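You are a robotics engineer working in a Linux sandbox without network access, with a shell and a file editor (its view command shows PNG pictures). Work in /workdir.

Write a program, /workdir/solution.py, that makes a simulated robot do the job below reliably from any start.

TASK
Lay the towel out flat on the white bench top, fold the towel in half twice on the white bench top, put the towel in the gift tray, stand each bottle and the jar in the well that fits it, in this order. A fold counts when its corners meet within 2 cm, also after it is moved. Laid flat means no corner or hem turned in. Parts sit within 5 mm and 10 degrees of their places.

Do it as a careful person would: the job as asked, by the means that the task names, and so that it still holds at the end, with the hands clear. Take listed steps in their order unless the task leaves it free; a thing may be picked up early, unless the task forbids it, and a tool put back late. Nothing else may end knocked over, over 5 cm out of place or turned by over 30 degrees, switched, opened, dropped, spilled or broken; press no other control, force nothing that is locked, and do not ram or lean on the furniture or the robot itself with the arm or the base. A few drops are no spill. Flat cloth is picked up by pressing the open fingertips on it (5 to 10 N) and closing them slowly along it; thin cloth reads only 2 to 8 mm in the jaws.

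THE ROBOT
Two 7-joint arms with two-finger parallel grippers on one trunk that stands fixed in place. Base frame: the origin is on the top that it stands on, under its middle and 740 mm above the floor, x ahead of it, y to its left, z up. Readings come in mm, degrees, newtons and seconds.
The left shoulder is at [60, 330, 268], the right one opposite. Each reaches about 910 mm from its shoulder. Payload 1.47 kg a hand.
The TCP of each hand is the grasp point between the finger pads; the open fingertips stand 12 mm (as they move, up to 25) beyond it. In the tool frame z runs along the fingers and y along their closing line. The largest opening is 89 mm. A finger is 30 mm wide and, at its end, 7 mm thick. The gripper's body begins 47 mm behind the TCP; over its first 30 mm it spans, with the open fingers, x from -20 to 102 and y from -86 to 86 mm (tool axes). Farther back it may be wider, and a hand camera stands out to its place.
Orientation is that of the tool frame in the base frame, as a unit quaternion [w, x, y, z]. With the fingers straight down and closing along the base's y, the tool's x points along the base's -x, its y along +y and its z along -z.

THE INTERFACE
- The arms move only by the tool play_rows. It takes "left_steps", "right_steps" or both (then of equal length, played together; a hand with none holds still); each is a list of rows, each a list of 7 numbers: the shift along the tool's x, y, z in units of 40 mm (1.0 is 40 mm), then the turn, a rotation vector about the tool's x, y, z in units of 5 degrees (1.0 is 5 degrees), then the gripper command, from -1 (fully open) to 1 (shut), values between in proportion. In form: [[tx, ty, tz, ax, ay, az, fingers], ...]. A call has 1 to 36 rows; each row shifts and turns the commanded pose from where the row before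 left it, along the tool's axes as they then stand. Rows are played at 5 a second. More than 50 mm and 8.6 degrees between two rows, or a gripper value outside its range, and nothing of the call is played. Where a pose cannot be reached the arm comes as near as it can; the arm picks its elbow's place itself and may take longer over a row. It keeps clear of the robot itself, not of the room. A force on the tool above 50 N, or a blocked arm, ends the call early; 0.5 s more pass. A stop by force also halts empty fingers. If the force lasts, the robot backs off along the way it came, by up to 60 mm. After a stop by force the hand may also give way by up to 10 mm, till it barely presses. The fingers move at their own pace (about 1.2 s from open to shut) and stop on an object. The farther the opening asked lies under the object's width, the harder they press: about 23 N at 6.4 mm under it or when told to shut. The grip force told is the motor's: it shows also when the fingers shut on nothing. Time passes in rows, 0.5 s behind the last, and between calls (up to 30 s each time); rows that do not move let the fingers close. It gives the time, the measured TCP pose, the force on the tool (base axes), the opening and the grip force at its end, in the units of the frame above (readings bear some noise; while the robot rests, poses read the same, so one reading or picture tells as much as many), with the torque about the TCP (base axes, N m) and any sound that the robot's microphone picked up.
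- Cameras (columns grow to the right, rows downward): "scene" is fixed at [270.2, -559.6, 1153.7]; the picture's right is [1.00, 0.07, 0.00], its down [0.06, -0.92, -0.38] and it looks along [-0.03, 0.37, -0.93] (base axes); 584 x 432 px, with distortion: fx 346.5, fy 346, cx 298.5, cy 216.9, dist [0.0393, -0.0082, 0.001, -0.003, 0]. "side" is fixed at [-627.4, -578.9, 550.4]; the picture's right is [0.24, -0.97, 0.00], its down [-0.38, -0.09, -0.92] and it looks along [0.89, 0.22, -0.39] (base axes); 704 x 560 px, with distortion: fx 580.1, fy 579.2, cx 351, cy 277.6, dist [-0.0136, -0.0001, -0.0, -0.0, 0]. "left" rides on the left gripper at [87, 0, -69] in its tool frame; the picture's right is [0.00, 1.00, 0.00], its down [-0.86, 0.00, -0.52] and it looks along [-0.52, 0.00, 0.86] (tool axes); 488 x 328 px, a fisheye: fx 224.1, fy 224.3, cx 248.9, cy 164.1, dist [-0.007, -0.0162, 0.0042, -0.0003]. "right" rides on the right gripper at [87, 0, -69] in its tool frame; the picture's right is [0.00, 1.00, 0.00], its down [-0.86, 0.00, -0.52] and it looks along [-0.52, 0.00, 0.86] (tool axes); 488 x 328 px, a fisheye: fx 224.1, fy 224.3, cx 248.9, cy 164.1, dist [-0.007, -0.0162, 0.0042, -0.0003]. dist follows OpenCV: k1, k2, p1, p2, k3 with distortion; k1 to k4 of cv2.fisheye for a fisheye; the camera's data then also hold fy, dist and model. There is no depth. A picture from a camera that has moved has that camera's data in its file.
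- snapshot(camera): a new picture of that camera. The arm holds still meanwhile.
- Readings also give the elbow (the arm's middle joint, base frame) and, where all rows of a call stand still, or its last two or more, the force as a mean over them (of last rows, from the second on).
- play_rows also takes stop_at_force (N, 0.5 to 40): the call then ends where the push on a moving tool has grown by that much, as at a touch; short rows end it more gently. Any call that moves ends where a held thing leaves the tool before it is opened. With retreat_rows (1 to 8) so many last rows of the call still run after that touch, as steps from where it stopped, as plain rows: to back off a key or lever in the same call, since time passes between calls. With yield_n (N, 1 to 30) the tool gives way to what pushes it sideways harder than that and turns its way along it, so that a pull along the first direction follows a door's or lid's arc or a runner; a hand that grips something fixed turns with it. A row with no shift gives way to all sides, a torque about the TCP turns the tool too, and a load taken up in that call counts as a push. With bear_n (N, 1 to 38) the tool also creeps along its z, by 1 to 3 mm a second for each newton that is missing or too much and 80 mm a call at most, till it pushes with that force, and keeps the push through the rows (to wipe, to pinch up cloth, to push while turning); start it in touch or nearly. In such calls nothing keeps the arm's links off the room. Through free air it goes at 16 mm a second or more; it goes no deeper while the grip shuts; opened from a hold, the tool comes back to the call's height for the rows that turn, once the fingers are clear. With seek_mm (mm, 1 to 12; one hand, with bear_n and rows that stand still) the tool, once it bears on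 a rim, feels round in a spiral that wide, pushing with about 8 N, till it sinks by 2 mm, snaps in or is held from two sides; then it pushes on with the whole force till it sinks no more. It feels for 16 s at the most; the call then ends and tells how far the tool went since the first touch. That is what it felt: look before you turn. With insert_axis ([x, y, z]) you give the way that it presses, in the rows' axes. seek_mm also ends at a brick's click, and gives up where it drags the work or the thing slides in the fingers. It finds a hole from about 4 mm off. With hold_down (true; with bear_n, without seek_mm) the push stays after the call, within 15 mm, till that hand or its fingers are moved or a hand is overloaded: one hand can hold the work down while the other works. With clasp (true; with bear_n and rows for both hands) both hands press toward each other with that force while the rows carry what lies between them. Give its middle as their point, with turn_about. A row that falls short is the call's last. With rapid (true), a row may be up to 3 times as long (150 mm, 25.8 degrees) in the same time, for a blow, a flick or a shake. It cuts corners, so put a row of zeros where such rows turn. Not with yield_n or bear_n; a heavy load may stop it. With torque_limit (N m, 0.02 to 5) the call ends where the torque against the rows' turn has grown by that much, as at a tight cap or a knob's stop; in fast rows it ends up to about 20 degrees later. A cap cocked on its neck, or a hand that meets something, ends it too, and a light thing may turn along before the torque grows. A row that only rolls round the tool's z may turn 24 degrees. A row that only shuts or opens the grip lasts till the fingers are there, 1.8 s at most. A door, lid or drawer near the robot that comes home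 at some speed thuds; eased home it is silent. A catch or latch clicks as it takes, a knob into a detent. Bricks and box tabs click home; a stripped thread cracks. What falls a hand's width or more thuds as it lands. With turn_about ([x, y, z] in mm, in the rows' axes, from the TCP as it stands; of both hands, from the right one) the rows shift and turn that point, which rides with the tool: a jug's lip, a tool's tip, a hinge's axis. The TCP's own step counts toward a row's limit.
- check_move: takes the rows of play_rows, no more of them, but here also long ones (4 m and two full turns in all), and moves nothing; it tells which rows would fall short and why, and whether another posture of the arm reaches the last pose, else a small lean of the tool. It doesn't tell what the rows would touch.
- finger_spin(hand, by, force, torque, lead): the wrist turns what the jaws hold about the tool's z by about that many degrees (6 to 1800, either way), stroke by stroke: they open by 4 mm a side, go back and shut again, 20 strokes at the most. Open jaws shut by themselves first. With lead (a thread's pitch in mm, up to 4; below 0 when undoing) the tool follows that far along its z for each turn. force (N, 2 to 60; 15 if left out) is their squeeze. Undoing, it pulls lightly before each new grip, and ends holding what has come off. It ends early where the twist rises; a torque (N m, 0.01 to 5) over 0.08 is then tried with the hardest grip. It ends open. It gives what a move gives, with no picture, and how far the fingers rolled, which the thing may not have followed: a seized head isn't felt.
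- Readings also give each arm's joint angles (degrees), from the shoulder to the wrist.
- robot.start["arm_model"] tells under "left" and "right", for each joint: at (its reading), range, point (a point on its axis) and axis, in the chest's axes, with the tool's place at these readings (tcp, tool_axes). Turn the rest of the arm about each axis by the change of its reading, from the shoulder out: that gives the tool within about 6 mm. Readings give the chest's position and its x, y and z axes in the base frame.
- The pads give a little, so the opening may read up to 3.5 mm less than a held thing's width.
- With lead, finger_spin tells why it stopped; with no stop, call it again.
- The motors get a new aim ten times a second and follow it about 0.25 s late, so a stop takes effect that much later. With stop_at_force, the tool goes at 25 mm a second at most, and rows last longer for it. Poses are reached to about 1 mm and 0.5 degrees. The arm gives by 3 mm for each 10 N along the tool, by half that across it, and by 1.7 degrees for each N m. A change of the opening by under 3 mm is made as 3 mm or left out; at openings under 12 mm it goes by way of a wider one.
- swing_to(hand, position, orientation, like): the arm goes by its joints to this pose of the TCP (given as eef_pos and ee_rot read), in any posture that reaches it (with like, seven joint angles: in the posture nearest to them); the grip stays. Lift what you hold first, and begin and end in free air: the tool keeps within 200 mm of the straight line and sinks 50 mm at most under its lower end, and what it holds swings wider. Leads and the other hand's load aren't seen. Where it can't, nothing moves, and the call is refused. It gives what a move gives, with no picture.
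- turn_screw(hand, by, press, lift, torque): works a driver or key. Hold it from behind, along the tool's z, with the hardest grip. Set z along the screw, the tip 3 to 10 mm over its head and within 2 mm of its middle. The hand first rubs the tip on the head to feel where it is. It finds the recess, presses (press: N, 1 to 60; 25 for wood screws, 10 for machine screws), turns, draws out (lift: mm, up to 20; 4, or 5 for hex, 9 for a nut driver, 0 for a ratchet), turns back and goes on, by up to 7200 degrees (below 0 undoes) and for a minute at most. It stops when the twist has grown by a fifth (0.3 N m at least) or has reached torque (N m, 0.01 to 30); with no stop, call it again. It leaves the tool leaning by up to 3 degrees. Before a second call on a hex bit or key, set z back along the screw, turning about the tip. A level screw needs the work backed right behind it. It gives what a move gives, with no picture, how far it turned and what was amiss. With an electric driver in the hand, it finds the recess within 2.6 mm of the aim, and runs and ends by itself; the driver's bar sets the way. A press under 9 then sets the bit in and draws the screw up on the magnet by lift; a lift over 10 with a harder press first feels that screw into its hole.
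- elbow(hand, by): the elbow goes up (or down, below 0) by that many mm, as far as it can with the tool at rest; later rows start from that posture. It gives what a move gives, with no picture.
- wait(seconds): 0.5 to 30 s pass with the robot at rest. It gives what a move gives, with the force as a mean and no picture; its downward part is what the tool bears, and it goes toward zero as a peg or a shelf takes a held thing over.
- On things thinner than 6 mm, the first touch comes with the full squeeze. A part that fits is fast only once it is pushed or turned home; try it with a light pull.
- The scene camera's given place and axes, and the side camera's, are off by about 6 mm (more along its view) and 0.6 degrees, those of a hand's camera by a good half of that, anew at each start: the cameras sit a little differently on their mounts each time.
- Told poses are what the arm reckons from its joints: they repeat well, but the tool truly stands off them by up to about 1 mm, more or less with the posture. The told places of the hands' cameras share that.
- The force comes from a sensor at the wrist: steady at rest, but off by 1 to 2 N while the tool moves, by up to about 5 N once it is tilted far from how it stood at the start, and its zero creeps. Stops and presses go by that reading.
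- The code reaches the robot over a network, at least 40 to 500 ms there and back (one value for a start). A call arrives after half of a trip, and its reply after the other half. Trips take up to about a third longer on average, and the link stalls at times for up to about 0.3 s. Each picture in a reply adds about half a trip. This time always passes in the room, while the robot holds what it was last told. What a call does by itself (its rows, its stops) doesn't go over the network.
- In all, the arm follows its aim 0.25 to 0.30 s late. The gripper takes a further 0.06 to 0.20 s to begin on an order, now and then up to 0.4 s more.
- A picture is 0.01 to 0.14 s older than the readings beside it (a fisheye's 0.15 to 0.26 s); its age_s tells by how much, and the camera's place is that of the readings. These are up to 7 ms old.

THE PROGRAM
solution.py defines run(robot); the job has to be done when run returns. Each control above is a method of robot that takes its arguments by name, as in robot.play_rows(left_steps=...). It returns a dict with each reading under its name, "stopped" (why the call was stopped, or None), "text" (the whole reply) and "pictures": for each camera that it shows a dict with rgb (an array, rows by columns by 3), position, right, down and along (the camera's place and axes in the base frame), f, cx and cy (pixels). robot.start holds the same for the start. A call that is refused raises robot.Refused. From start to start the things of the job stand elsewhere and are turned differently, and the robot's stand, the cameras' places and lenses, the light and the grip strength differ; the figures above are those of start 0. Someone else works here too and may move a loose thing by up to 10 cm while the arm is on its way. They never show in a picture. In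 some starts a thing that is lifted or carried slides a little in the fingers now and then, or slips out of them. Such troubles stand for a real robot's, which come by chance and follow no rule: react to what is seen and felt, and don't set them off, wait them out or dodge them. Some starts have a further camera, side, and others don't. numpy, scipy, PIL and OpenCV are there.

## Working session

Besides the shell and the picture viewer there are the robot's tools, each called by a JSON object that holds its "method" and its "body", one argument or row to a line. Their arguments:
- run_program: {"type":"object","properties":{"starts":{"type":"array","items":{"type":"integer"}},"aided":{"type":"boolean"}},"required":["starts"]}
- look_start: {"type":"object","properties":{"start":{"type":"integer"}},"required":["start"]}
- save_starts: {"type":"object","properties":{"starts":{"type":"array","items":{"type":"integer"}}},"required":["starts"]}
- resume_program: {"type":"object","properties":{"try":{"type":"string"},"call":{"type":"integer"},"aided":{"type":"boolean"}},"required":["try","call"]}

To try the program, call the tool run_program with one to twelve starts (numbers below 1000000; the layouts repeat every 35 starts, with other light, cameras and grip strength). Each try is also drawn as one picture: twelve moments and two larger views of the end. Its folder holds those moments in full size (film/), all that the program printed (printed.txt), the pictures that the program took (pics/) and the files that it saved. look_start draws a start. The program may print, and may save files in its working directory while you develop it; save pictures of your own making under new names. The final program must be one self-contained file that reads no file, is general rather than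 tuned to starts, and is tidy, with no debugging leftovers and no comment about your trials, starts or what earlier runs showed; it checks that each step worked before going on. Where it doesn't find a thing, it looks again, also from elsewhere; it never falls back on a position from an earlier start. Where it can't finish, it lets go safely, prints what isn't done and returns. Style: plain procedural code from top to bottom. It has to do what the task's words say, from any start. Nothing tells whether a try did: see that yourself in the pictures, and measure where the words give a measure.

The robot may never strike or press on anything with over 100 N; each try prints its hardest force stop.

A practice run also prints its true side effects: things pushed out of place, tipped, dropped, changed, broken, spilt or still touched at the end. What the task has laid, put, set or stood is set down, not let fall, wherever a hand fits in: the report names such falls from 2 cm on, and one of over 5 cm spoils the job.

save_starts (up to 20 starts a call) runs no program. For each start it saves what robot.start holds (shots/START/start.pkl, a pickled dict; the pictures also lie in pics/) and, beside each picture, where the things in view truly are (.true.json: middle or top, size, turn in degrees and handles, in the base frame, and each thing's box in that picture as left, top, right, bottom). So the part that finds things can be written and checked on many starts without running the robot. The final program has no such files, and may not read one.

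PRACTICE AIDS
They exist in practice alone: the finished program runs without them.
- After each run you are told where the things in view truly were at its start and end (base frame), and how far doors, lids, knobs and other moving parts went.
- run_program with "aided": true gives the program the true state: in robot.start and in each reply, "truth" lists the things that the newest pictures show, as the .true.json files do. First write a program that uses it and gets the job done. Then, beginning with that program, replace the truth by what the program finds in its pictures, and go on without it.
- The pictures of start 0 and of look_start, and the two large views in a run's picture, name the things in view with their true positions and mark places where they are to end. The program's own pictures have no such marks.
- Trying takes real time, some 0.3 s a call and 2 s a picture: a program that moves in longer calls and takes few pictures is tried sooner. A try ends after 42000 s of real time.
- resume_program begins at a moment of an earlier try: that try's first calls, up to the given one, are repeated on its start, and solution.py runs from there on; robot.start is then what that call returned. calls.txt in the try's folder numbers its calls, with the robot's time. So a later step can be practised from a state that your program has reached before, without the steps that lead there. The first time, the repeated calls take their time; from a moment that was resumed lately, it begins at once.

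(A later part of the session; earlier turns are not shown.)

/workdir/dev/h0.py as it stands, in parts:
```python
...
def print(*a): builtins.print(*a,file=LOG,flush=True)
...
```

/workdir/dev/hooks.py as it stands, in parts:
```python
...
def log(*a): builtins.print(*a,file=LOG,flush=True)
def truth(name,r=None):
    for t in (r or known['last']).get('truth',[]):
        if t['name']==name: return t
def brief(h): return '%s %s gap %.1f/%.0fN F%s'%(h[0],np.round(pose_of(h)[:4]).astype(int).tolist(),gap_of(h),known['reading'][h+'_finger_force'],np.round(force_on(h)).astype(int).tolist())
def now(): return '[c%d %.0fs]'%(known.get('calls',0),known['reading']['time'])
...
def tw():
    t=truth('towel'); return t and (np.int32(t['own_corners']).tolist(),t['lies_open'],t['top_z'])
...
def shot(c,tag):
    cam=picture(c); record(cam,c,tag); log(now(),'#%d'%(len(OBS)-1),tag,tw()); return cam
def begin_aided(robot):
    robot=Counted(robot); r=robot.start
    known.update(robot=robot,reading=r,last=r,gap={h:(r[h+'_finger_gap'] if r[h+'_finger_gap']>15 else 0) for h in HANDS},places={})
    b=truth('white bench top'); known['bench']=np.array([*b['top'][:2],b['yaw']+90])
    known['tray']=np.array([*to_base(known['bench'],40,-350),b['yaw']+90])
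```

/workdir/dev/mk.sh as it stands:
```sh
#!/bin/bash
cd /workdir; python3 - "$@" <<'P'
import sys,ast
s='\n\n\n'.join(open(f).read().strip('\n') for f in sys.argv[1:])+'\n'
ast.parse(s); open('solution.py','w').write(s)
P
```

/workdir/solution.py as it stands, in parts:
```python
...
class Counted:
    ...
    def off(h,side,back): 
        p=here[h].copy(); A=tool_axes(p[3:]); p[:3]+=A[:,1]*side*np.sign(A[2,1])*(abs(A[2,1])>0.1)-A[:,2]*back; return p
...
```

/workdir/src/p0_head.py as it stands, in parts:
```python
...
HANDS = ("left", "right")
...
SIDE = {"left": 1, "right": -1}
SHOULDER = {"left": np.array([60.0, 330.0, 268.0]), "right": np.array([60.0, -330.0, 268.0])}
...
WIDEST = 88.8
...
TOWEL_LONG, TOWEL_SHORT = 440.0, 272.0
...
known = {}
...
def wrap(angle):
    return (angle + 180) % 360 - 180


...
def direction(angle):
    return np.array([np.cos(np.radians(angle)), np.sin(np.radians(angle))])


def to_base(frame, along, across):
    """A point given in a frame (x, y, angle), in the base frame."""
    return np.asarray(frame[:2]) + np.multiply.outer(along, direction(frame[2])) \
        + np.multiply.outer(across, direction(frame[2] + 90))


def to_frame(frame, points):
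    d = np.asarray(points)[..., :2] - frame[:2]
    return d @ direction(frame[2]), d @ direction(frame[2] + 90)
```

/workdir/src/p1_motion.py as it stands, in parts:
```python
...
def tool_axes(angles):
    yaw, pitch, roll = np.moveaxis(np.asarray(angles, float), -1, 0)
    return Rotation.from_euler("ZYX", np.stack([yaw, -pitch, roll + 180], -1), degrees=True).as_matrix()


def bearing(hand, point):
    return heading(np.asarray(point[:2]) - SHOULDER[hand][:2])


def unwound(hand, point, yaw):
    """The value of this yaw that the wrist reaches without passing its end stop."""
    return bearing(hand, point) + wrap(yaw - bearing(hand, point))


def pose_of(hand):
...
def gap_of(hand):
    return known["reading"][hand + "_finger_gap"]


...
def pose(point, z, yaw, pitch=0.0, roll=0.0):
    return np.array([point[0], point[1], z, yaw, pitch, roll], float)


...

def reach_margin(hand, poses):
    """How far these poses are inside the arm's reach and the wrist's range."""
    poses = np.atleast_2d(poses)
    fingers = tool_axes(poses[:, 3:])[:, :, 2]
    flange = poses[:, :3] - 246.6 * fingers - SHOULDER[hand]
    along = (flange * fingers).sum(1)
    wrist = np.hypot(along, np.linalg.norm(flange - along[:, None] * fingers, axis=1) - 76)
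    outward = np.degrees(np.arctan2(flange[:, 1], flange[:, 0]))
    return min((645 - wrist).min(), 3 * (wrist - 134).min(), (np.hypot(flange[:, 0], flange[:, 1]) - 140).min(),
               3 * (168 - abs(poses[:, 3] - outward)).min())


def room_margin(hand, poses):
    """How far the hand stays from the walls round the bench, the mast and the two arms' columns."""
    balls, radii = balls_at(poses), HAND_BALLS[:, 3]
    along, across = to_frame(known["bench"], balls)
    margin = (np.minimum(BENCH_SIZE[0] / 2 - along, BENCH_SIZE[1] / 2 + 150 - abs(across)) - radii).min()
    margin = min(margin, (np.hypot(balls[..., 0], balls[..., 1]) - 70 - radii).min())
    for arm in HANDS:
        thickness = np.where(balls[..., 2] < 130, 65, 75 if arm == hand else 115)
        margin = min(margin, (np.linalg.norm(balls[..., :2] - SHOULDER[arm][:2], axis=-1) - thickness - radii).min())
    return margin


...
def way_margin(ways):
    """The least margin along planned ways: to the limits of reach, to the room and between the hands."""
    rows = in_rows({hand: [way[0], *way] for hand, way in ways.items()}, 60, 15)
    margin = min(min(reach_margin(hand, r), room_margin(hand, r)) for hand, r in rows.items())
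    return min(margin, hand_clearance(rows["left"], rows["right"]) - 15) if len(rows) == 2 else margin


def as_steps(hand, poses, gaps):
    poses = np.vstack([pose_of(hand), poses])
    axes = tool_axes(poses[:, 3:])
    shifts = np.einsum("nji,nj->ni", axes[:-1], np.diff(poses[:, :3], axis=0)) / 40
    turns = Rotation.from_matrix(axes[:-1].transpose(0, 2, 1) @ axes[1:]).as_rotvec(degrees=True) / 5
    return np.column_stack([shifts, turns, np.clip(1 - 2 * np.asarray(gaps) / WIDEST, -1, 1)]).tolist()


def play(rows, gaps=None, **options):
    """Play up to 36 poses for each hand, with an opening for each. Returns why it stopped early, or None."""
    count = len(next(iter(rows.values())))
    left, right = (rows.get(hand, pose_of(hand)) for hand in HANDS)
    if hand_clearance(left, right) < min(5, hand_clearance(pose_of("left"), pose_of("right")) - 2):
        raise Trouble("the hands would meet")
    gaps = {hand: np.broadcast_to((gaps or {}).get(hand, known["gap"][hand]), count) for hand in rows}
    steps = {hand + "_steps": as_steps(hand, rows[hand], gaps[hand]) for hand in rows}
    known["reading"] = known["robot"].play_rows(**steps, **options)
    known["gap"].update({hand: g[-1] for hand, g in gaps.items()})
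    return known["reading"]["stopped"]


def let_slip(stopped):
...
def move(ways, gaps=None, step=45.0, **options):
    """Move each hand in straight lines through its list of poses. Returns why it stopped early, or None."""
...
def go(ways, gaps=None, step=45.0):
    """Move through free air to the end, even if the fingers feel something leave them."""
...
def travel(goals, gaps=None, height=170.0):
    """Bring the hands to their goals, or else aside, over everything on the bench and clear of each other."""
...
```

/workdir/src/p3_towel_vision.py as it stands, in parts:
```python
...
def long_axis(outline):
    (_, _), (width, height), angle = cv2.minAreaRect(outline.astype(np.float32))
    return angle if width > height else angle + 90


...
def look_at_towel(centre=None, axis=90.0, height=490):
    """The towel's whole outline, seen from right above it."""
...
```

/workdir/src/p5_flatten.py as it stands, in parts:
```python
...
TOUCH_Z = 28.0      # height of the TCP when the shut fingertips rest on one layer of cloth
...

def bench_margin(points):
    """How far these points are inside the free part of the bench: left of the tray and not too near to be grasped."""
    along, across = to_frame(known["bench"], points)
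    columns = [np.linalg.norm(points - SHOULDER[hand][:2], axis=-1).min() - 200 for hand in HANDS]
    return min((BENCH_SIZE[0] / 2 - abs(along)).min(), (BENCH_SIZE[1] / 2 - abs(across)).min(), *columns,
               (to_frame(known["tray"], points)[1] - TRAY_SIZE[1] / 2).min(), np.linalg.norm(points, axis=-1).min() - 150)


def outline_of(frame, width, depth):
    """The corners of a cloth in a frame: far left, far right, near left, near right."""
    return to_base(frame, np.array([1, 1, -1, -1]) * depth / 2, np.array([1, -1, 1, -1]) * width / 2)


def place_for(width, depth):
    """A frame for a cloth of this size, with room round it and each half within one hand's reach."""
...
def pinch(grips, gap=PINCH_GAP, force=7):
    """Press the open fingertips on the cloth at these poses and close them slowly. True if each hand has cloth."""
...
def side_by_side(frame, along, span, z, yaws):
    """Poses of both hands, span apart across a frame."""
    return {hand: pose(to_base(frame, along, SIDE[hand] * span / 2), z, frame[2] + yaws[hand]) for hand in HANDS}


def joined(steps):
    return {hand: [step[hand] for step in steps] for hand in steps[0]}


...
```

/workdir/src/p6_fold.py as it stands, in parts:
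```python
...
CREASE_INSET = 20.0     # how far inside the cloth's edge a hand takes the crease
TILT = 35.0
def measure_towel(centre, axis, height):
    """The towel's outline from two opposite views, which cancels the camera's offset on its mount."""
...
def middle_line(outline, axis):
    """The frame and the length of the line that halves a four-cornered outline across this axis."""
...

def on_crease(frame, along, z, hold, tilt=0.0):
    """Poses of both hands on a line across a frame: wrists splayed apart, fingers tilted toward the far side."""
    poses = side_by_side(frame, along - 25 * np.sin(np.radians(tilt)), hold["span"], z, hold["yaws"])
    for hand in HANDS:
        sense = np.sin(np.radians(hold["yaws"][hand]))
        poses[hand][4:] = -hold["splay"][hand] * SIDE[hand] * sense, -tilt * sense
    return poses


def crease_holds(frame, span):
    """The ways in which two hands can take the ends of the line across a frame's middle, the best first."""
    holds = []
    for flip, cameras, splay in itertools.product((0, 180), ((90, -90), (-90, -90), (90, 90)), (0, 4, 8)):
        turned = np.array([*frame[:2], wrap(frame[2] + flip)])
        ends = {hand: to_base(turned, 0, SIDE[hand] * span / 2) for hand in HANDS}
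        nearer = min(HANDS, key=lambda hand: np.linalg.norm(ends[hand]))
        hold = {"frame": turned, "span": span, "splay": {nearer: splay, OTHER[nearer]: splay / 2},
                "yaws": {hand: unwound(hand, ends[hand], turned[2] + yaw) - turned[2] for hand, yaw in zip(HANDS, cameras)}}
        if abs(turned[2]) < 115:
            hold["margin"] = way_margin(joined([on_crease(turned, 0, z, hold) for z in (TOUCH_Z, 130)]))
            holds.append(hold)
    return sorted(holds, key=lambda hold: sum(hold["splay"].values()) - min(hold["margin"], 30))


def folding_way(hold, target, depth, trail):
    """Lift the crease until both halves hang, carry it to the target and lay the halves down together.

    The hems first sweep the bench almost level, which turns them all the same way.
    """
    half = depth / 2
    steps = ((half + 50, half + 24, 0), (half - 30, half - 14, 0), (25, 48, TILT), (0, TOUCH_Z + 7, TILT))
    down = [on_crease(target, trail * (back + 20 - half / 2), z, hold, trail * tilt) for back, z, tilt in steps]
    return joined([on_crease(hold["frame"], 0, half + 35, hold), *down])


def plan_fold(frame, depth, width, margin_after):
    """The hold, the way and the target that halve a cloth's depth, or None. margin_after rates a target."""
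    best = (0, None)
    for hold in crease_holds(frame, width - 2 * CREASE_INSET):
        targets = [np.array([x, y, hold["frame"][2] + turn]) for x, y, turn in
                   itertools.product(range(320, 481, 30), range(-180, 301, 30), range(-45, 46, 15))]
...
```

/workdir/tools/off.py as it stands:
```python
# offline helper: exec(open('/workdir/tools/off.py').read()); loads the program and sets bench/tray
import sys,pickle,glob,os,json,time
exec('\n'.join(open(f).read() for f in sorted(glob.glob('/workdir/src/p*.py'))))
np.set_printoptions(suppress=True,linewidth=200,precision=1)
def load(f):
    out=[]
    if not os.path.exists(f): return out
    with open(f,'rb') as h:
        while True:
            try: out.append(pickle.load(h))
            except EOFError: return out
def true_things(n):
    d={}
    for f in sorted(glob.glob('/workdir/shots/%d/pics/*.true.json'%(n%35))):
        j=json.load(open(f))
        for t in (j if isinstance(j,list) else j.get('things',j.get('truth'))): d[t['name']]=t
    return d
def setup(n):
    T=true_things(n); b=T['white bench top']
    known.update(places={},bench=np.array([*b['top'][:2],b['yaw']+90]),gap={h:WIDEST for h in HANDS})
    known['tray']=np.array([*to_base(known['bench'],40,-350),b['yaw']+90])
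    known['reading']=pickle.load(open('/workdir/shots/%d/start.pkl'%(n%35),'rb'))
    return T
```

View /workdir/view/a.png

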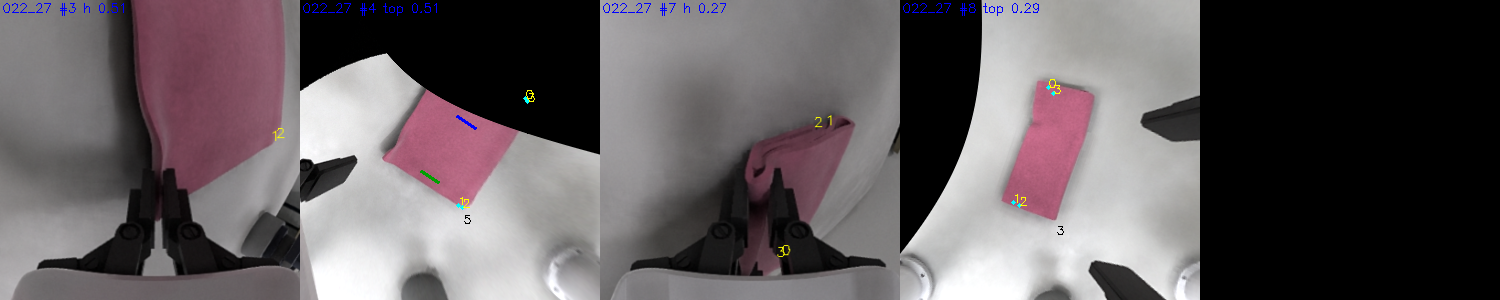

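```bash
cd /workdir; python3 - <<'P'
s=open('src/p1_motion.py').read()
s=s.replace('''    return known["reading"]["stopped"]

''','''    fell_short = "out of reach" in known["reading"]["text"]
    return known["reading"]["stopped"] or ("a pose was out of reach" if fell_short else None)

''',1)
open('src/p1_motion.py','w').write(s)
P
cat > dev/e10.py <<'E'
def offs(F):
    c=np.array(truth('towel')['own_corners']); al,ac=to_frame(F,c); return np.round(np.column_stack([al,ac,c[:,2]])).astype(int).tolist()
def run(robot):
    begin_aided(robot)
    t=look_at_towel(np.array([446.,0]),90,490)
    F,w=middle_line(t['outline'],0); log(F,w)
    hold=crease_holds(F,w-40)[0]; log(hold)
    pinch(on_crease(hold['frame'],0,34,hold),50)
    T=np.array([470.,0,0]); half=136
    def lay(steps,tag,step=20):
        way=joined([on_crease(T,back+20-half/2,z,hold,tilt) for back,z,tilt in steps]); log(tag,'margin %.0f'%way_margin(way))
        go({h:way[h][:1]*4 for h in HANDS},step=25); log('  hang',offs(T))
        for k in range(1,len(steps)):
            go({h:way[h][k:k+1] for h in HANDS},step=step); log('  ',steps[k],offs(T))
        shot('left','h')
        go(joined([on_crease(T,half/2,half+45,hold,0)]),step=30)
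    go(joined([on_crease(hold['frame'],0,half+45,hold)]),step=25)
    lay(((half+50,half+28,0),(half-30,half-14,0),(25,48,35),(0,35,35),(-40,35,35)),'base')
    lay(((half+50,half+28,35),(half-30,half-14,35),(25,48,35),(0,35,35)),'pre35')
    lay(((half+50,half+24,60),(half-30,half-18,60),(45,65,50),(0,35,35)),'pre60')
    lay(((half+50,half+28,0),(half-30,half-14,0),(25,48,35),(0,35,35)),'fast',48)
E
dev/mk.sh src/p*.py dev/hooks.py dev/f0.py dev/e10.py
```

```text
(no output)
```

{"method": "resume_program", "body": {
  "try": "012_start27",
  "call": 45,
  "aided": true
}}

```text
start 27: the program ran to its end; ended at 203 s after 33 calls; force stops 0; side effects: gt towel is still touched; picture: runs/023_start27/film.png
truly, at the start (base frame, mm): towel middle [295.0, -22.0, 19.0], its own corners [[291.0, -91.0, 3.0], [386.0, -9.0, 3.0], [184.0, 122.0, 3.0], [232.0, -136.0, 14.0]], 36% lying open; white bench top top [320.0, -250.0, 0.0], turned -90.0 degrees; tray top [328.0, -600.0, 5.0], turned -90.0 degrees; round conditioner bottle middle [305.0, -801.0, 44.0], turned -13.0 degrees; small shampoo bottle middle [417.0, -817.0, 51.0], turned -90.0 degrees; small mask jar middle [84.0, -781.0, 23.0], turned -1.0 degrees
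truly, at the end (base frame, mm): towel middle [541.0, 1.0, 83.0], its own corners [[569.0, 221.0, 41.0], [531.0, 216.0, 35.0], [567.0, -215.0, 31.0], [576.0, -211.0, 33.0]], 18% lying open; white bench top top [320.0, -250.0, 0.0], turned -90.0 degrees; tray top [328.0, -600.0, 5.0], turned -90.0 degrees; round conditioner bottle middle [305.0, -801.0, 44.0], turned -13.0 degrees; small shampoo bottle middle [417.0, -817.0, 51.0], turned -90.0 degrees; small mask jar middle [84.0, -781.0, 23.0], turned -1.0 degrees
```

```bash
cd /workdir; cat runs/023_start27/log.txt; python3 tools/obsview.py view/a.png 5 300 all runs/023_start27
```

```text
[c2 135s] #0 look area 0.97 True ([[587, 209, 3], [318, 218, 3], [314, -219, 3], [585, -214, 8]], 0.98, 9.0)
[449.1  -3.5  -0.7] 425.03054437986356
{'frame': array([449.1,  -3.5,  -0.7]), 'span': np.float64(385.03054437986356), 'splay': {'right': 0, 'left': 0.0}, 'yaws': {'left': np.float64(90.00000000000001), 'right': np.float64(-90.0)}, 'margin': np.float64(174.6103947178475)}
[c7 155s]  pinch True l [451, 190, 50, 89] gap 4.4/26N F[0, 0, 0] r [448, -196, 49, -91] gap 6.1/5N F[0, 0, 0]
base margin 30
  hang [[153, 213, 19], [135, 213, 17], [135, -214, 19], [155, -212, 20]]
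   (106, 122, 0) [[126, 214, 3], [94, 207, 3], [105, -217, 3], [121, -217, 7]]
   (25, 48, 35) [[93, 218, 6], [86, 213, 3], [83, -218, 3], [96, -215, 12]]
   (0, 35, 35) [[71, 218, 7], [65, 214, 3], [65, -218, 4], [74, -214, 14]]
   (-40, 35, 35) [[31, 218, 7], [25, 214, 3], [25, -218, 4], [34, -214, 14]]
[c14 169s] #1 h ([[501, 218, 7], [495, 214, 3], [495, -218, 4], [504, -214, 14]], 0.51, 28.0)
pre35 margin 84
  hang [[167, 220, 30], [139, 213, 20], [149, -218, 22], [159, -214, 23]]
   (106, 122, 35) [[131, 217, 14], [99, 207, 3], [119, -218, 4], [128, -214, 10]]
   (25, 48, 35) [[87, 219, 8], [88, 214, 3], [90, -219, 5], [96, -214, 15]]
   (0, 35, 35) [[67, 218, 8], [68, 213, 3], [69, -219, 5], [75, -214, 15]]
[c20 179s] #2 h ([[537, 218, 8], [538, 213, 3], [539, -219, 5], [545, -214, 15]], 0.5, 27.0)
pre60 margin 99
  hang [[148, 220, 39], [134, 213, 26], [139, -217, 25], [153, -213, 28]]
   (106, 118, 60) [[120, 221, 9], [96, 209, 3], [113, -218, 4], [127, -214, 8]]
   (45, 65, 50) [[107, 221, 7], [103, 213, 3], [100, -218, 3], [113, -213, 11]]
   (0, 35, 35) [[72, 220, 7], [71, 214, 3], [70, -219, 5], [77, -213, 15]]
[c26 190s] #3 h ([[542, 220, 7], [541, 214, 3], [540, -219, 5], [547, -213, 15]], 0.51, 26.0)
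fast margin 30
  hang [[165, 220, 22], [140, 216, 18], [156, -218, 16], [167, -213, 16]]
   (106, 122, 0) [[126, 220, 6], [121, 216, 3], [123, -219, 3], [131, -214, 12]]
   (25, 48, 35) [[92, 220, 8], [91, 216, 3], [94, -219, 5], [100, -214, 15]]
   (0, 35, 35) [[72, 221, 8], [72, 217, 3], [74, -218, 6], [78, -213, 15]]
[c32 200s] #4 h ([[542, 221, 8], [542, 217, 3], [544, -218, 6], [548, -213, 15]], 0.51, 25.0)
```

View /workdir/view/a.png

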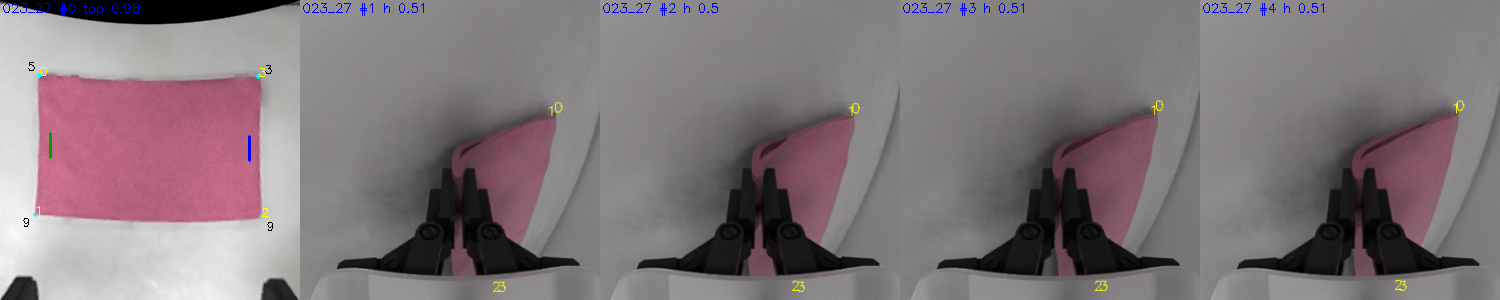

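```bash
cd /workdir
python3 - <<'P'
s=open('src/p6_fold.py').read()
i=s.index('def on_crease')
s=s[:i]+'''def on_crease(frame, along, z, hold, tilt=0.0):
    """Poses of both hands on a line across a frame: wrists splayed apart, fingers tilted toward the far side."""
    poses = side_by_side(frame, along - 25 * np.sin(np.radians(tilt)), hold["span"], z, hold["yaws"])
    for hand in HANDS:
        sense = np.sin(np.radians(hold["yaws"][hand]))
        poses[hand][4:] = -hold["splay"] * SIDE[hand] * sense, -tilt * sense
        poses[hand][:2] += SIDE[hand] * 25 * np.sin(np.radians(hold["splay"])) * direction(frame[2] + 90)
    return poses


def drawn_back(p, distance, upward=0.0):
    """A pose moved back along its fingers, and along its closing line toward the upper finger."""
    axes = tool_axes(p[3:])
    return np.array([*(p[:3] - distance * axes[:, 2] + upward * np.sign(axes[2, 1]) * axes[:, 1]), *p[3:]])


def crease_holds(frame, span):
    """The ways in which two hands can take the ends of the line across a frame's middle, the best first."""
    holds = []
    for flip, cameras, splay in itertools.product((0, 180), ((90, -90), (-90, -90), (90, 90)), (0, 4, 8, 12)):
        turned = np.array([*frame[:2], wrap(frame[2] + flip)])
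        if abs(turned[2]) < 115:
            yaws = {hand: unwound(hand, to_base(turned, 0, SIDE[hand] * span / 2), turned[2] + yaw) - turned[2]
                    for hand, yaw in zip(HANDS, cameras)}
            hold = {"frame": turned, "span": span, "splay": splay, "yaws": yaws}
            hold["margin"] = way_margin(joined([on_crease(turned, 0, z, hold) for z in (TOUCH_Z, 130)]))
            holds.append(hold)
    return sorted(holds, key=lambda hold: hold["splay"] - min(hold["margin"], 20))


def folding_way(hold, target, depth, trail):
    """Lift the crease until both halves hang, carry it to the target, lay the halves down together and draw back.

    The hems first sweep the bench almost level, which turns them all the same way. The hands' tilt takes up the
    length by which the upper half would otherwise overhang the lower.
    """
    half = depth / 2
    steps = ((half + 50, half + 24), (half - 30, half - 14), (25, 48), (0, TOUCH_Z + 7))
    down = [on_crease(target, trail * (back + 20 - half / 2), z, hold, trail * TILT) for back, z in steps]
    clear = {hand: drawn_back(p, 50, 10) for hand, p in down[-1].items()}
    upright = on_crease(target, -trail * half / 2, 130, hold)
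    return joined([on_crease(hold["frame"], 0, half + 35, hold), *down, clear, upright])


def plan_fold(frame, depth, width, margin_after):
    """The hold, the way and the target that halve a cloth's depth, or None. margin_after rates a target."""
    best = (0, None)
    for hold in crease_holds(frame, width - 2 * CREASE_INSET):
        targets = [np.array([x, y, hold["frame"][2] + turn]) for x, y, turn in
                   itertools.product(range(320, 481, 30), range(-180, 301, 30), range(-45, 46, 15))]
        targets.sort(key=lambda t: np.linalg.norm(t[:2] - frame[:2]) + 2 * abs(t[2] - hold["frame"][2]))
        for target in targets if hold["margin"] > best[0] else []:
            rating = min(hold["margin"], bench_margin(outline_of(target, width, depth / 2)) - 15)
            for trail in (1, -1) if rating > best[0] else ():
                way = folding_way(hold, target, depth, trail)
                margin = min(rating, bench_margin(outline_of(target, width, depth / 2 + 80)), way_margin(way))
                if margin > best[0]:
                    best = max(best, (min(margin, margin_after(target)), (hold, way, target)), key=lambda b: b[0])
            if best[0] > 12:
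                return best[1]
    return best[1]


def open_over_lower_finger(hands, gap):
    """Open tilted hands so that the lower finger stays where it is."""
    parts = np.array([0.3, 0.6, 1, 1, 1])
    play({hand: np.array([drawn_back(pose_of(hand), 0, part * (gap - gap_of(hand)) / 2) for part in parts]) for hand in hands},
         {hand: gap_of(hand) + parts * (gap - gap_of(hand)) for hand in hands})
'''
open('src/p6_fold.py','w').write(s)
P
cat > dev/f0.py <<'E'
def mism():
    c=np.array(truth('towel')['own_corners']); return [round(np.linalg.norm((c[i]-c[j])[:2])) for i,j in ((0,1),(2,3),(0,3),(1,2),(0,2),(1,3))]
def offs(F):
    c=np.array(truth('towel')['own_corners']); al,ac=to_frame(F,c); return np.round(np.column_stack([al,ac,c[:,2]])).astype(int).tolist()
def fold2h(t,axis,depth,gap,after,opening):
    F,w=middle_line(t['outline'],axis); t0=_time.process_time(); hold,way,T=plan_fold(F,depth,w,after); log(F,w,hold,T,'cpu %.1f'%(_time.process_time()-t0))
    pinch(on_crease(hold['frame'],0,34,hold),gap); log(tw())
    go({h:way[h][:1]+way[h][1:2]*5 for h in HANDS},step=25); shot('left','h'); log(offs(T))
    go({h:way[h][2:3] for h in HANDS},step=25); shot('left','h'); log(offs(T))
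    go({h:way[h][3:5] for h in HANDS},step=25); shot('left','h'); log(offs(T),*[brief(h) for h in HANDS])
    open_over_lower_finger(HANDS,opening); shot('left','h')
    go({h:way[h][5:] for h in HANDS},step=25); log(now(),offs(T),mism())
    return T
E
cat > dev/e11.py <<'E'
def run(robot):
    begin_aided(robot)
    t=look_at_towel(np.array([446.,0]),90,490)
    T=fold2h(t,long_axis(t['outline'])+90,272,50,lambda t: crease_holds(t+[0,0,90],95)[0]['margin'],24)
    t=measure_towel(T[:2],T[2]+90,480); log(mism(),cv2.minAreaRect(t['outline'].astype(np.float32)))
    T=fold2h(t,long_axis(t['outline']),437,54,lambda t: 650-np.linalg.norm(t[:2]-SHOULDER['right'][:2]),30)
    t=look_at_towel(T[:2],T[2],300); log(mism(),cv2.minAreaRect(t['outline'].astype(np.float32)))
E
cat > /tmp/t2.py <<'E'
exec(open('/workdir/tools/off.py').read())
seen=set()
for n in range(35):
    setup(n); key=tuple(known['bench'].round())
    if key in seen: continue
    seen.add(key)
    F=place_for(TOWEL_LONG,TOWEL_SHORT); t0=time.time()
    p=plan_fold(F,272,437,lambda t: crease_holds(t+[0,0,90],95)[0]['margin'])
    if not p: print(n,key,F,'no fold 1'); continue
    T=p[2]; q=plan_fold(T+[0,0,90],437,135,lambda t: 650-np.linalg.norm(t[:2]-SHOULDER['right'][:2]))
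    print(n,key,F,T,q and (q[0]['splay'],q[0]['yaws'],round(q[0]['margin']),q[2],round(way_margin(q[1]))),'%.1fs'%(time.time()-t0))
E
python3 /tmp/t2.py; dev/mk.sh src/p*.py dev/hooks.py dev/f0.py dev/e11.py
```

```text
0 (np.float64(320.0), np.float64(-50.0), np.float64(0.0)) [440.   0.   0.] [470.   0. -15.] (12, {'left': np.float64(-270.0), 'right': np.float64(-90.0)}, 21, array([350.,  30.,  60.]), 14) 1.1s
2 (np.float64(270.0), np.float64(-200.0), np.float64(0.0)) [440.   0.   0.] [320. -60.  15.] (12, {'left': np.float64(90.0), 'right': np.float64(270.0)}, 26, array([350., -30., -60.]), 14) 0.8s
4 (np.float64(320.0), np.float64(150.0), np.float64(0.0)) [440. 200.   0.] [410. 180.   0.] None 1.1s
7 (np.float64(320.0), np.float64(50.0), np.float64(0.0)) [460. 100.   0.] [410. 120.   0.] (12, {'left': np.float64(-270.0), 'right': np.float64(-89.99999999999999)}, 16, array([350., 150.,  75.]), 12) 0.4s
9 (np.float64(332.0), np.float64(-163.0), np.float64(45.0)) [400. -40.  30.] [ 320. -120.   15.] (12, {'left': np.float64(90.0), 'right': np.float64(270.0)}, 26, array([ 320., -150.,  -75.]), 16) 0.5s
13 (np.float64(320.0), np.float64(200.0), np.float64(0.0)) [440. 240.   0.] [380. 210.   0.] None 1.4s
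15 (np.float64(320.0), np.float64(100.0), np.float64(0.0)) [460. 140.   0.] [410. 150.   0.] (12, {'left': np.float64(-270.0), 'right': np.float64(-90.0)}, 21, array([350., 150.,  75.]), 12) 0.2s
16 (np.float64(320.0), np.float64(-250.0), np.float64(0.0)) [440.   0.   0.] [470.   0. -15.] (12, {'left': np.float64(-270.0), 'right': np.float64(-90.0)}, 21, array([350.,  30.,  60.]), 14) 0.8s
21 (np.float64(220.0), np.float64(-150.0), np.float64(0.0)) [400.   0.   0.] [350. 240. -30.] None 15.7s
34 (np.float64(262.0), np.float64(-92.0), np.float64(45.0)) [400.  40.  45.] no fold 1
```

{"method": "resume_program", "body": {
  "try": "012_start27",
  "call": 45,
  "aided": true
}}

```text
start 27: the program crashed; ended at 168 s after 12 calls; force stops 0; side effects: gt towel is still touched; picture: runs/024_start27/film.png
truly, at the start (base frame, mm): towel middle [295.0, -22.0, 19.0], its own corners [[291.0, -91.0, 3.0], [386.0, -9.0, 3.0], [184.0, 122.0, 3.0], [232.0, -136.0, 14.0]], 36% lying open; white bench top top [320.0, -250.0, 0.0], turned -90.0 degrees; tray top [328.0, -600.0, 5.0], turned -90.0 degrees; round conditioner bottle middle [305.0, -801.0, 44.0], turned -13.0 degrees; small shampoo bottle middle [417.0, -817.0, 51.0], turned -90.0 degrees; small mask jar middle [84.0, -781.0, 23.0], turned -1.0 degrees
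truly, at the end (base frame, mm): towel middle [495.0, 13.0, 19.0], its own corners [[501.0, 238.0, 4.0], [491.0, 235.0, 3.0], [593.0, -186.0, 4.0], [601.0, -182.0, 14.0]], 46% lying open; white bench top top [320.0, -250.0, 0.0], turned -90.0 degrees; tray top [328.0, -600.0, 5.0], turned -90.0 degrees; round conditioner bottle middle [305.0, -801.0, 44.0], turned -13.0 degrees; small shampoo bottle middle [417.0, -817.0, 51.0], turned -90.0 degrees; small mask jar middle [84.0, -781.0, 23.0], turned -1.0 degrees; gift tray middle [360.0, -600.0, 13.0], turned -90.0 degrees
Traceback (most recent call last):
  File "solution.py", line 944, in run
    T=fold2h(t,long_axis(t['outline'])+90,272,50,lambda t: crease_holds(t+[0,0,90],95)[0]['margin'],24)
  File "solution.py", line 935, in fold2h
    go({h:way[h][3:5] for h in HANDS},step=25); shot('left','h'); log(offs(T),*[brief(h) for h in HANDS])
    ~~^^^^^^^^^^^^^^^^^^^^^^^^^^^^^^^^^^^^^^^^
  File "solution.py", line 224, in go
    raise Trouble("an arm was stopped: " + stopped)
<run_path>.Trouble: an arm was stopped: a pose was out of reach
```

```bash
cd /workdir; cat runs/024_start27/log.txt; cat runs/024_start27/calls.txt | tail -14
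```

```text
[c2 135s] #0 look area 0.98 True ([[587, 209, 3], [318, 218, 3], [314, -219, 3], [585, -214, 8]], 0.98, 9.0)
[ 449.4   -3.  -180.9] 426.05742490494697 {'frame': array([449.4,  -3. ,  -0.9]), 'span': np.float64(386.05742490494697), 'splay': 0, 'yaws': {'left': np.float64(90.00000000000001), 'right': np.float64(-90.0)}, 'margin': np.float64(173.77122939796706)} [440.    0.   14.1] cpu 0.2
[c7 158s]  pinch True l [453, 191, 49, 89] gap 6.1/6N F[0, 0, 0] r [446, -196, 49, -91] gap 4.4/24N F[0, 0, 0]
([[568, 214, 3], [336, 216, 3], [331, -217, 3], [561, -219, 8]], 0.91, 40.0)
[c9 162s] #1 h ([[530, 248, 25], [516, 240, 17], [625, -175, 19], [642, -169, 21]], 0.15, 153.0)
[[148, 219, 25], [132, 214, 17], [137, -215, 19], [155, -213, 21]]
[c11 165s] #2 h ([[505, 240, 3], [496, 237, 3], [599, -184, 3], [609, -180, 6]], 0.34, 116.0)
[[121, 217, 3], [112, 216, 3], [110, -217, 3], [120, -216, 6]]
   SHORT [c12 165s] left hand out of reach, approached as far as the arm can: row 3 (row 3: the arm would meet the robot's body; short by 10.0 mm and 0.0 degrees)
44 132.9 s play_rows
45 133.2 s snapshot
46 134.9 s play_rows
47 135.1 s snapshot
48 140.1 s play_rows
49 141.3 s play_rows
50 142.5 s play_rows
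51 157.0 s play_rows
52 158.5 s play_rows
53 162.5 s play_rows
54 162.7 s snapshot
55 165.3 s play_rows
56 165.5 s snapshot
57 167.9 s play_rows
```

```bash
cd /workdir; cat > dev/e12.py <<'E'
def J(h): r=known['reading']; return np.round(r[h+'_joint angles']).astype(int).tolist(),np.round(r[h+'_elbow']).astype(int).tolist()
def tilted(point,z,yaw,toward,tilt):
    R=Rotation.from_rotvec(-np.radians(tilt)*np.array([*direction(toward+90),0]))*Rotation.from_matrix(tool_axes([yaw,0,0]))
    y,p,r=R.as_euler('ZYX',degrees=True); return pose(point,z,yaw+wrap(y-yaw),-p,wrap(r-180))
def run(robot):
    begin_aided(robot); h='left'; P=np.array([430.,190]); b=bearing(h,P)
    travel({h:pose(P,150,90)}); log('down',J(h))
    for rel in (180,120,90,60,30):
        g=tilted(P,150,90,b+rel,35)
        c=known['robot'].check_move(left_steps=as_steps(h,[g],[WIDEST]))
        if rel==180: log(c)
        s=move({h:[g]}); log(rel,np.round(tool_axes(g[3:])[:,2],2),s,J(h))
        s=move({h:[g+[0,0,-70,0,0,0]]}); log('   low',s,J(h))
        s=move({h:[pose(P,150,90)]}); log('   back',s,J(h))
    c=known['robot'].check_move(left_steps=as_steps(h,[pose((900,190),150,90),pose((100,190),100,90)],[WIDEST]*2)); log(c)
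E
dev/mk.sh src/p*.py dev/hooks.py dev/f0.py dev/e12.py
```

```text
(no output)
```

{"method": "resume_program", "body": {
  "try": "012_start27",
  "call": 45,
  "aided": true
}}

```text
start 27: the program ran to its end; ended at 163 s after 22 calls; force stops 0; side effects: none; picture: runs/025_start27/film.png
truly, at the start (base frame, mm): towel middle [295.0, -22.0, 19.0], its own corners [[291.0, -91.0, 3.0], [386.0, -9.0, 3.0], [184.0, 122.0, 3.0], [232.0, -136.0, 14.0]], 36% lying open; white bench top top [320.0, -250.0, 0.0], turned -90.0 degrees; tray top [328.0, -600.0, 5.0], turned -90.0 degrees; round conditioner bottle middle [305.0, -801.0, 44.0], turned -13.0 degrees; small shampoo bottle middle [417.0, -817.0, 51.0], turned -90.0 degrees; small mask jar middle [84.0, -781.0, 23.0], turned -1.0 degrees
truly, at the end (base frame, mm): towel middle [446.0, -2.0, 3.0], its own corners [[587.0, 209.0, 3.0], [318.0, 218.0, 3.0], [314.0, -219.0, 3.0], [585.0, -214.0, 8.0]], 98% lying open; white bench top top [320.0, -250.0, 0.0], turned -90.0 degrees; tray top [328.0, -600.0, 5.0], turned -90.0 degrees; round conditioner bottle middle [305.0, -801.0, 44.0], turned -13.0 degrees; small shampoo bottle middle [417.0, -817.0, 51.0], turned -90.0 degrees; small mask jar middle [84.0, -781.0, 23.0], turned -1.0 degrees; gift tray middle [360.0, -600.0, 13.0], turned -90.0 degrees
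```

```bash
cd /workdir; cut -c1-1500 runs/025_start27/log.txt
```

```text
down ([-9, -9, 29, 139, 6, 49, 106], [63, 305, 565])
{'stopped': None, 'text': 'every row is in reach', 'every row is in reach': '', 'truth': [{'name': 'towel', 'centre': [446.0, -2.0, 3.0], 'corners': [[587.0, 209.0, 3.0], [318.0, 218.0, 3.0], [314.0, -219.0, 3.0], [585.0, -214.0, 8.0]], 'top_z': 9.0, 'own_corners': [[587.0, 209.0, 3.0], [318.0, 218.0, 3.0], [314.0, -219.0, 3.0], [585.0, -214.0, 8.0]], 'lies_open': 0.98}, {'name': 'white bench top', 'top': [320.0, -250.0, 0.0], 'size': [1280.0, 800.0], 'yaw': -90.0}, {'name': 'tray', 'top': [328.0, -600.0, 5.0], 'size': [193.0, 274.0], 'yaw': -90.0}, {'name': 'round conditioner bottle', 'centre': [305.0, -801.0, 44.0], 'size': [32.0, 32.0, 88.0], 'yaw': -13.0, 'tilt': 0, 'foot_top_z': [0.0, 88.0]}, {'name': 'small shampoo bottle', 'centre': [417.0, -817.0, 51.0], 'size': [38.0, 26.0, 102.0], 'yaw': -90.0, 'tilt': 0, 'foot_top_z': [0.0, 102.0]}, {'name': 'small mask jar', 'centre': [84.0, -781.0, 23.0], 'size': [46.0, 46.0, 46.0], 'yaw': -1.0, 'tilt': 0, 'foot_top_z': [0.0, 46.0]}, {'name': 'gift tray', 'centre': [360.0, -600.0, 13.0], 'size': [205.0, 350.0, 26.0], 'yaw': -90.0, 'tilt': 0, 'foot_top_z': [0.0, 26.0]}], 'pictures': {}}
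180 [-0.5  0.2 -0.8] None ([-5, 22, 29, 105, -8, 91, 118], [214, 317, 522])
   low None ([-3, 29, 27, 108, -10, 82, 120], [243, 315, 502])
   back None ([-9, -9, 29, 139, 6, 49, 106], [64, 305, 565])
120 [-0.1  0.6 -0.8] None ([-1, 12, 38, 119, -31, 80, 141], [165, 300, 545])
   low None ([-1, 22, 37, 121, -37, 74, 149], [207, 300, 525])
   back None ([-14, -10, 34, 139, 7, 49, 106], [61, 300, 564])
90 [ 0.2  0.5 -0.8] None ([-15, -1, 53, 134, -38, 63, 150], [99, 297, 561])
   low None ([-14, 15, 52, 135, -53, 62, 165], [172, 316, 543])
   back None ([-22, -11, 42, 139, 10, 49, 103], [58, 291, 563])
60 [ 0.4  0.4 -0.8] None ([-31, -29, 66, 152, -13, 31, 135], [-21, 225, 535])
   low None ([-54, -28, 90, 154, -19, 19, 145], [23, 189, 527])
   back None ([-24, -11, 44, 140, 11, 49, 102], [56, 288, 563])
30 [ 0.6  0.1 -0.8] None ([-22, -31, 57, 164, 12, 8, 115], [-42, 240, 533])
   low None ([-55, -26, 91, 165, 7, -9, 124], [29, 196, 532])
   back None ([-28, -12, 48, 140, 12, 49, 101], [54, 283, 562])
{'stopped': None, 'text': 'left hand would fall short: row 1, 2 (row 1: the arm is stretched; short by 142.0 mm and 0.0 degrees; no clear posture reaches the last pose from here; it does with the tool turned by [0.0, 30.0, 0.0] degrees about the base axes)', 'left hand would fall short': 'row 1, 2 (row 1: the arm is stretched; short by 142.0 mm and 0.0 degrees; no clear posture reaches the last pose from here; it does with the tool turned by [0.0, 30.0, 0.0] degrees about the base axes)', 'truth': [{'name': 'towel', 'centre': [446.0, -2.0, 3.0], 'corners': [[587.0, 209.0, 3.0], [318.0, 218.0, 3.0], [314.0, -219.0, 3.0], [585.0, -214.0, 8.0]], 'top_z': 9.0, 'own_corners': [[587.0, 209.0, 3.0], [318.0, 218.0, 3.0], [314.0, -219.0, 3.0], [585.0, -214.0, 8.0]], 'lies_open': 0.98},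 {'name': 'white bench top', 'top': [320.0, -250.0, 0.0], 'size': [1280.0, 800.0], 'yaw': -90.0}, {'name': 'tray', 'top': [328.0, -600.0, 5.0], 'size': [193.0, 274.0], 'yaw': -90.0}, {'name': 'round conditioner bottle', 'centre': [305.0, -801.0, 44.0], 'size': [32.0, 32.0, 88.0], 'yaw': -13.0, 'tilt': 0, 'foot_top_z': [0.0, 88.0]}, {'name': 'small shampoo bottle', 'centre': [417.0, -817.0, 51.0], 'size': [38.0, 26.0, 102.0], 'yaw': -90.0, 'tilt': 0, 'foot_top_z': [0.0, 102.0]}, {'name': 'small mask jar', 'centre': [84.0, -781.0, 23.0], 'size': [46.0, 46.0, 46.0], 'yaw': -1.0, 'tilt': 0, 'foot_top_z': [0.0, 46.0]}, {'name': 'gift tray', 'centre': [360.0, -600.0, 13.0], 'size': [205.0, 350.0, 26.0], 'yaw':
```

```bash
cd /workdir
python3 - <<'P'
s=open('src/p1_motion.py').read()
old=s[s.index('def reach_margin'):s.index('def room_margin')]
new='''def reach_margin(hand, poses):
    """How far these poses are inside the arm's reach and the wrist's range.

    Fingers that point away from the shoulder swing the elbow aside, and there is less room for that toward the mast.
    """
    poses = np.atleast_2d(poses)
    fingers = tool_axes(poses[:, 3:])[:, :, 2]
    flange = poses[:, :3] - 246.6 * fingers - SHOULDER[hand]
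    along = (flange * fingers).sum(1)
    wrist = np.hypot(along, np.linalg.norm(flange - along[:, None] * fingers, axis=1) - 76)
    outward = np.degrees(np.arctan2(flange[:, 1], flange[:, 0]))
    away, aside = ((fingers[:, :2] * direction(outward + turn).T).sum(1) for turn in (0, -90 * SIDE[hand]))
    return min((645 - wrist).min(), 3 * (wrist - 134).min(), (np.hypot(flange[:, 0], flange[:, 1]) - 140).min(),
               3 * (168 - abs(poses[:, 3] - outward)).min(), 300 * (0.35 + np.clip(aside, 0, 0.3) - away).min())


'''
s=s.replace(old,new); open('src/p1_motion.py','w').write(s)
s=open('src/p5_flatten.py').read()
s=s.replace('''def bench_margin(points):
    """How far these points are inside the free part of the bench: left of the tray and not too near to be grasped."""''','''def bench_margin(points, from_columns=200):
    """How far these points are inside the free part of the bench: left of the tray and away from the arms' columns."""''').replace("min() - 200 for hand","min() - from_columns for hand")
open('src/p5_flatten.py','w').write(s)
s=open('src/p6_fold.py').read()
s=s.replace("bench_margin(outline_of(target, width, depth / 2)) - 15","bench_margin(outline_of(target, width, depth / 2), 110) - 15").replace("depth / 2 + 80))","depth / 2 + 80), 110)").replace("range(320, 481, 30)","range(260, 481, 30)")
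open('src/p6_fold.py','w').write(s)
P
python3 /tmp/t2.py | sed 's/np.float64//g'; dev/mk.sh src/p*.py dev/hooks.py dev/f0.py dev/e11.py
```

```text
0 ((320.0), (-50.0), (0.0)) [440.   0.   0.] [350. -30.   0.] (12, {'left': (90.0), 'right': (270.0)}, 13, array([350., -30., -60.]), 7) 3.5s
2 ((270.0), (-200.0), (0.0)) [440.   0.   0.] [350. -30.   0.] (12, {'left': (90.0), 'right': (270.0)}, 13, array([350., -30., -60.]), 7) 3.2s
4 ((320.0), (150.0), (0.0)) [440. 200.   0.] [410. 180.   0.] None 2.2s
7 ((320.0), (50.0), (0.0)) [460. 100.   0.] [410. 120.   0.] (12, {'left': (-270.0), 'right': (-89.99999999999999)}, 16, array([350., 150.,  75.]), 12) 0.3s
9 ((332.0), (-163.0), (45.0)) [400. -40.  30.] [ 320. -120.   15.] (12, {'left': (90.0), 'right': (270.0)}, 26, array([ 320., -150.,  -75.]), 16) 0.8s
13 ((320.0), (200.0), (0.0)) [440. 240.   0.] [380. 210.   0.] None 1.6s
15 ((320.0), (100.0), (0.0)) [460. 140.   0.] [410. 150.   0.] (12, {'left': (-270.0), 'right': (-90.0)}, 21, array([350., 150.,  75.]), 12) 0.2s
16 ((320.0), (-250.0), (0.0)) [440.   0.   0.] [350. -30.   0.] (12, {'left': (90.0), 'right': (270.0)}, 13, array([350., -30., -60.]), 7) 3.0s
21 ((220.0), (-150.0), (0.0)) [400.   0.   0.] [320.   0.   0.] (12, {'left': (90.0), 'right': (270.0)}, 14, array([350., -30., -60.]), 7) 5.7s
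34 ((262.0), (-92.0), (45.0)) [400.  40.  45.] [260. -60.  15.] (12, {'left': (90.0), 'right': (270.0)}, 26, array([350., -30., -60.]), 14) 1.9s
```

{"method": "resume_program", "body": {
  "try": "012_start27",
  "call": 45,
  "aided": true
}}

```text
start 27: the program ran to its end; ended at 228 s after 38 calls; force stops 0; side effects: none; picture: runs/026_start27/film.png
truly, at the start (base frame, mm): towel middle [295.0, -22.0, 19.0], its own corners [[291.0, -91.0, 3.0], [386.0, -9.0, 3.0], [184.0, 122.0, 3.0], [232.0, -136.0, 14.0]], 36% lying open; white bench top top [320.0, -250.0, 0.0], turned -90.0 degrees; tray top [328.0, -600.0, 5.0], turned -90.0 degrees; round conditioner bottle middle [305.0, -801.0, 44.0], turned -13.0 degrees; small shampoo bottle middle [417.0, -817.0, 51.0], turned -90.0 degrees; small mask jar middle [84.0, -781.0, 23.0], turned -1.0 degrees
truly, at the end (base frame, mm): towel middle [323.0, 122.0, 13.0], its own corners [[304.0, 247.0, 11.0], [276.0, 237.0, 12.0], [285.0, 206.0, 5.0], [310.0, 241.0, 4.0]], 27% lying open; white bench top top [320.0, -250.0, 0.0], turned -90.0 degrees; tray top [328.0, -600.0, 5.0], turned -90.0 degrees; round conditioner bottle middle [305.0, -801.0, 44.0], turned -13.0 degrees; small shampoo bottle middle [417.0, -817.0, 51.0], turned -90.0 degrees; small mask jar middle [84.0, -781.0, 23.0], turned -1.0 degrees
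```

```bash
cd /workdir; cut -c1-400 runs/026_start27/log.txt | sed 's/np.float64//g'; FLOW=1 R=260 python3 tools/obsview.py view/a.png 6 250 all runs/026_start27
```

```text
[c2 135s] #0 look area 0.98 True ([[587, 209, 3], [318, 218, 3], [314, -219, 3], [585, -214, 8]], 0.98, 9.0)
[ 449.4   -3.  -180.9] 426.05742490494697 {'frame': array([449.4,  -3. ,  -0.9]), 'span': (386.05742490494697), 'splay': 0, 'yaws': {'left': (90.00000000000001), 'right': (-90.0)}, 'margin': (104.99999999999996)} [380.   60.   -0.9] cpu 0.4
[c7 159s]  pinch True l [454, 190, 50, 89] gap 4.4/25N F[0, 0, 0] r [446, -196, 50, -91] gap 4.8/24N F[1, 0, 0]
([[568, 214, 3], [337, 216, 3], [331, -217, 3], [561, -219, 8]], 0.9, 41.0)
[c9 164s] #1 h ([[245, 277, 19], [228, 276, 19], [215, -155, 25], [244, -150, 17]], 0.16, 152.0)
[[-139, 215, 19], [-156, 213, 19], [-161, -218, 25], [-133, -212, 17]]
[c11 166s] #2 h ([[272, 278, 3], [261, 276, 5], [257, -156, 6], [262, -153, 3]], 0.34, 113.0)
[[-112, 216, 3], [-123, 214, 5], [-119, -218, 6], [-114, -215, 3]]
[c13 168s] #3 h ([[317, 279, 7], [308, 276, 12], [307, -155, 8], [308, -152, 3]], 0.5, 27.0)
[[-67, 218, 7], [-76, 215, 12], [-69, -216, 8], [-69, -213, 3]] l [445, 252, 35, 89] gap 4.4/25N F[0, 0, 0] r [439, -134, 35, -91] gap 4.4/24N F[2, 0, 1]
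[c15 170s] #4 h ([[317, 279, 7], [308, 276, 12], [307, -156, 8], [308, -152, 3]], 0.5, 30.0)
[c16 173s] [[-67, 218, 7], [-76, 215, 12], [-69, -217, 8], [-69, -213, 3]] [9, 4, 431, 432, 435, 428]
[c18 176s] #5 look area 0.50 True ([[317, 279, 7], [308, 276, 12], [307, -156, 8], [308, -152, 3]], 0.51, 29.0)
[9, 4, 431, 432, 435, 428] ((365.88958740234375, 58.27543640136719), (438.5589599609375, 155.3472442626953), 89.30016326904297)
[358.1  58.5  89. ] 138.02250605477684 {'frame': array([358.1,  58.5,  89. ]), 'span': (98.02250605477684), 'splay': 12, 'yaws': {'left': (-270.0), 'right': (-90.0)}, 'margin': (20.62130514330454)} [320. 120.  74.] cpu 0.4
[c26 202s]  pinch True l [305, 59, 54, -181] gap 8.7/23N F[0, 0, 0] r [410, 58, 52, -1] gap 8.4/22N F[0, 0, 0]
([[302, 252, 7], [294, 247, 11], [301, -131, 9], [307, -133, 3]], 0.44, 49.0)
[c28 207s] #6 h ([[320, 306, 17], [302, 332, 43], [314, 289, 26], [324, 296, 16]], 0.09, 241.0)
[[179, 51, 17], [199, 76, 43], [161, 52, 26], [170, 45, 16]]
[c30 209s] #7 h ([[312, 295, 8], [285, 281, 12], [303, 246, 5], [319, 289, 3]], 0.11, 201.0)
[[166, 56, 8], [145, 78, 12], [116, 51, 5], [162, 48, 3]]
[c32 212s] #8 h ([[304, 247, 11], [276, 236, 12], [285, 206, 5], [310, 241, 4]], 0.26, 36.0)
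[[118, 50, 11], [99, 74, 12], [73, 57, 5], [114, 43, 4]] l [241, 35, 36, -196] gap 8.4/22N F[3, 0, 1] r [343, 6, 36, -16] gap 8.0/22N F[-3, 1, 2]
[c34 214s] #9 h ([[304, 247, 11], [276, 237, 12], [285, 206, 5], [310, 241, 4]], 0.26, 37.0)
[c35 217s] [[118, 50, 11], [100, 75, 12], [73, 57, 5], [114, 43, 4]] [30, 43, 8, 32, 45, 34]
[c38 228s] #10 look area 0.28 True ([[304, 247, 11], [276, 237, 12], [285, 206, 5], [310, 241, 4]], 0.27, 37.0)
[30, 43, 8, 32, 45, 34] ((319.697998046875, 123.65436553955078), (238.36415100097656, 150.81942749023438), 74.97164154052734)
```

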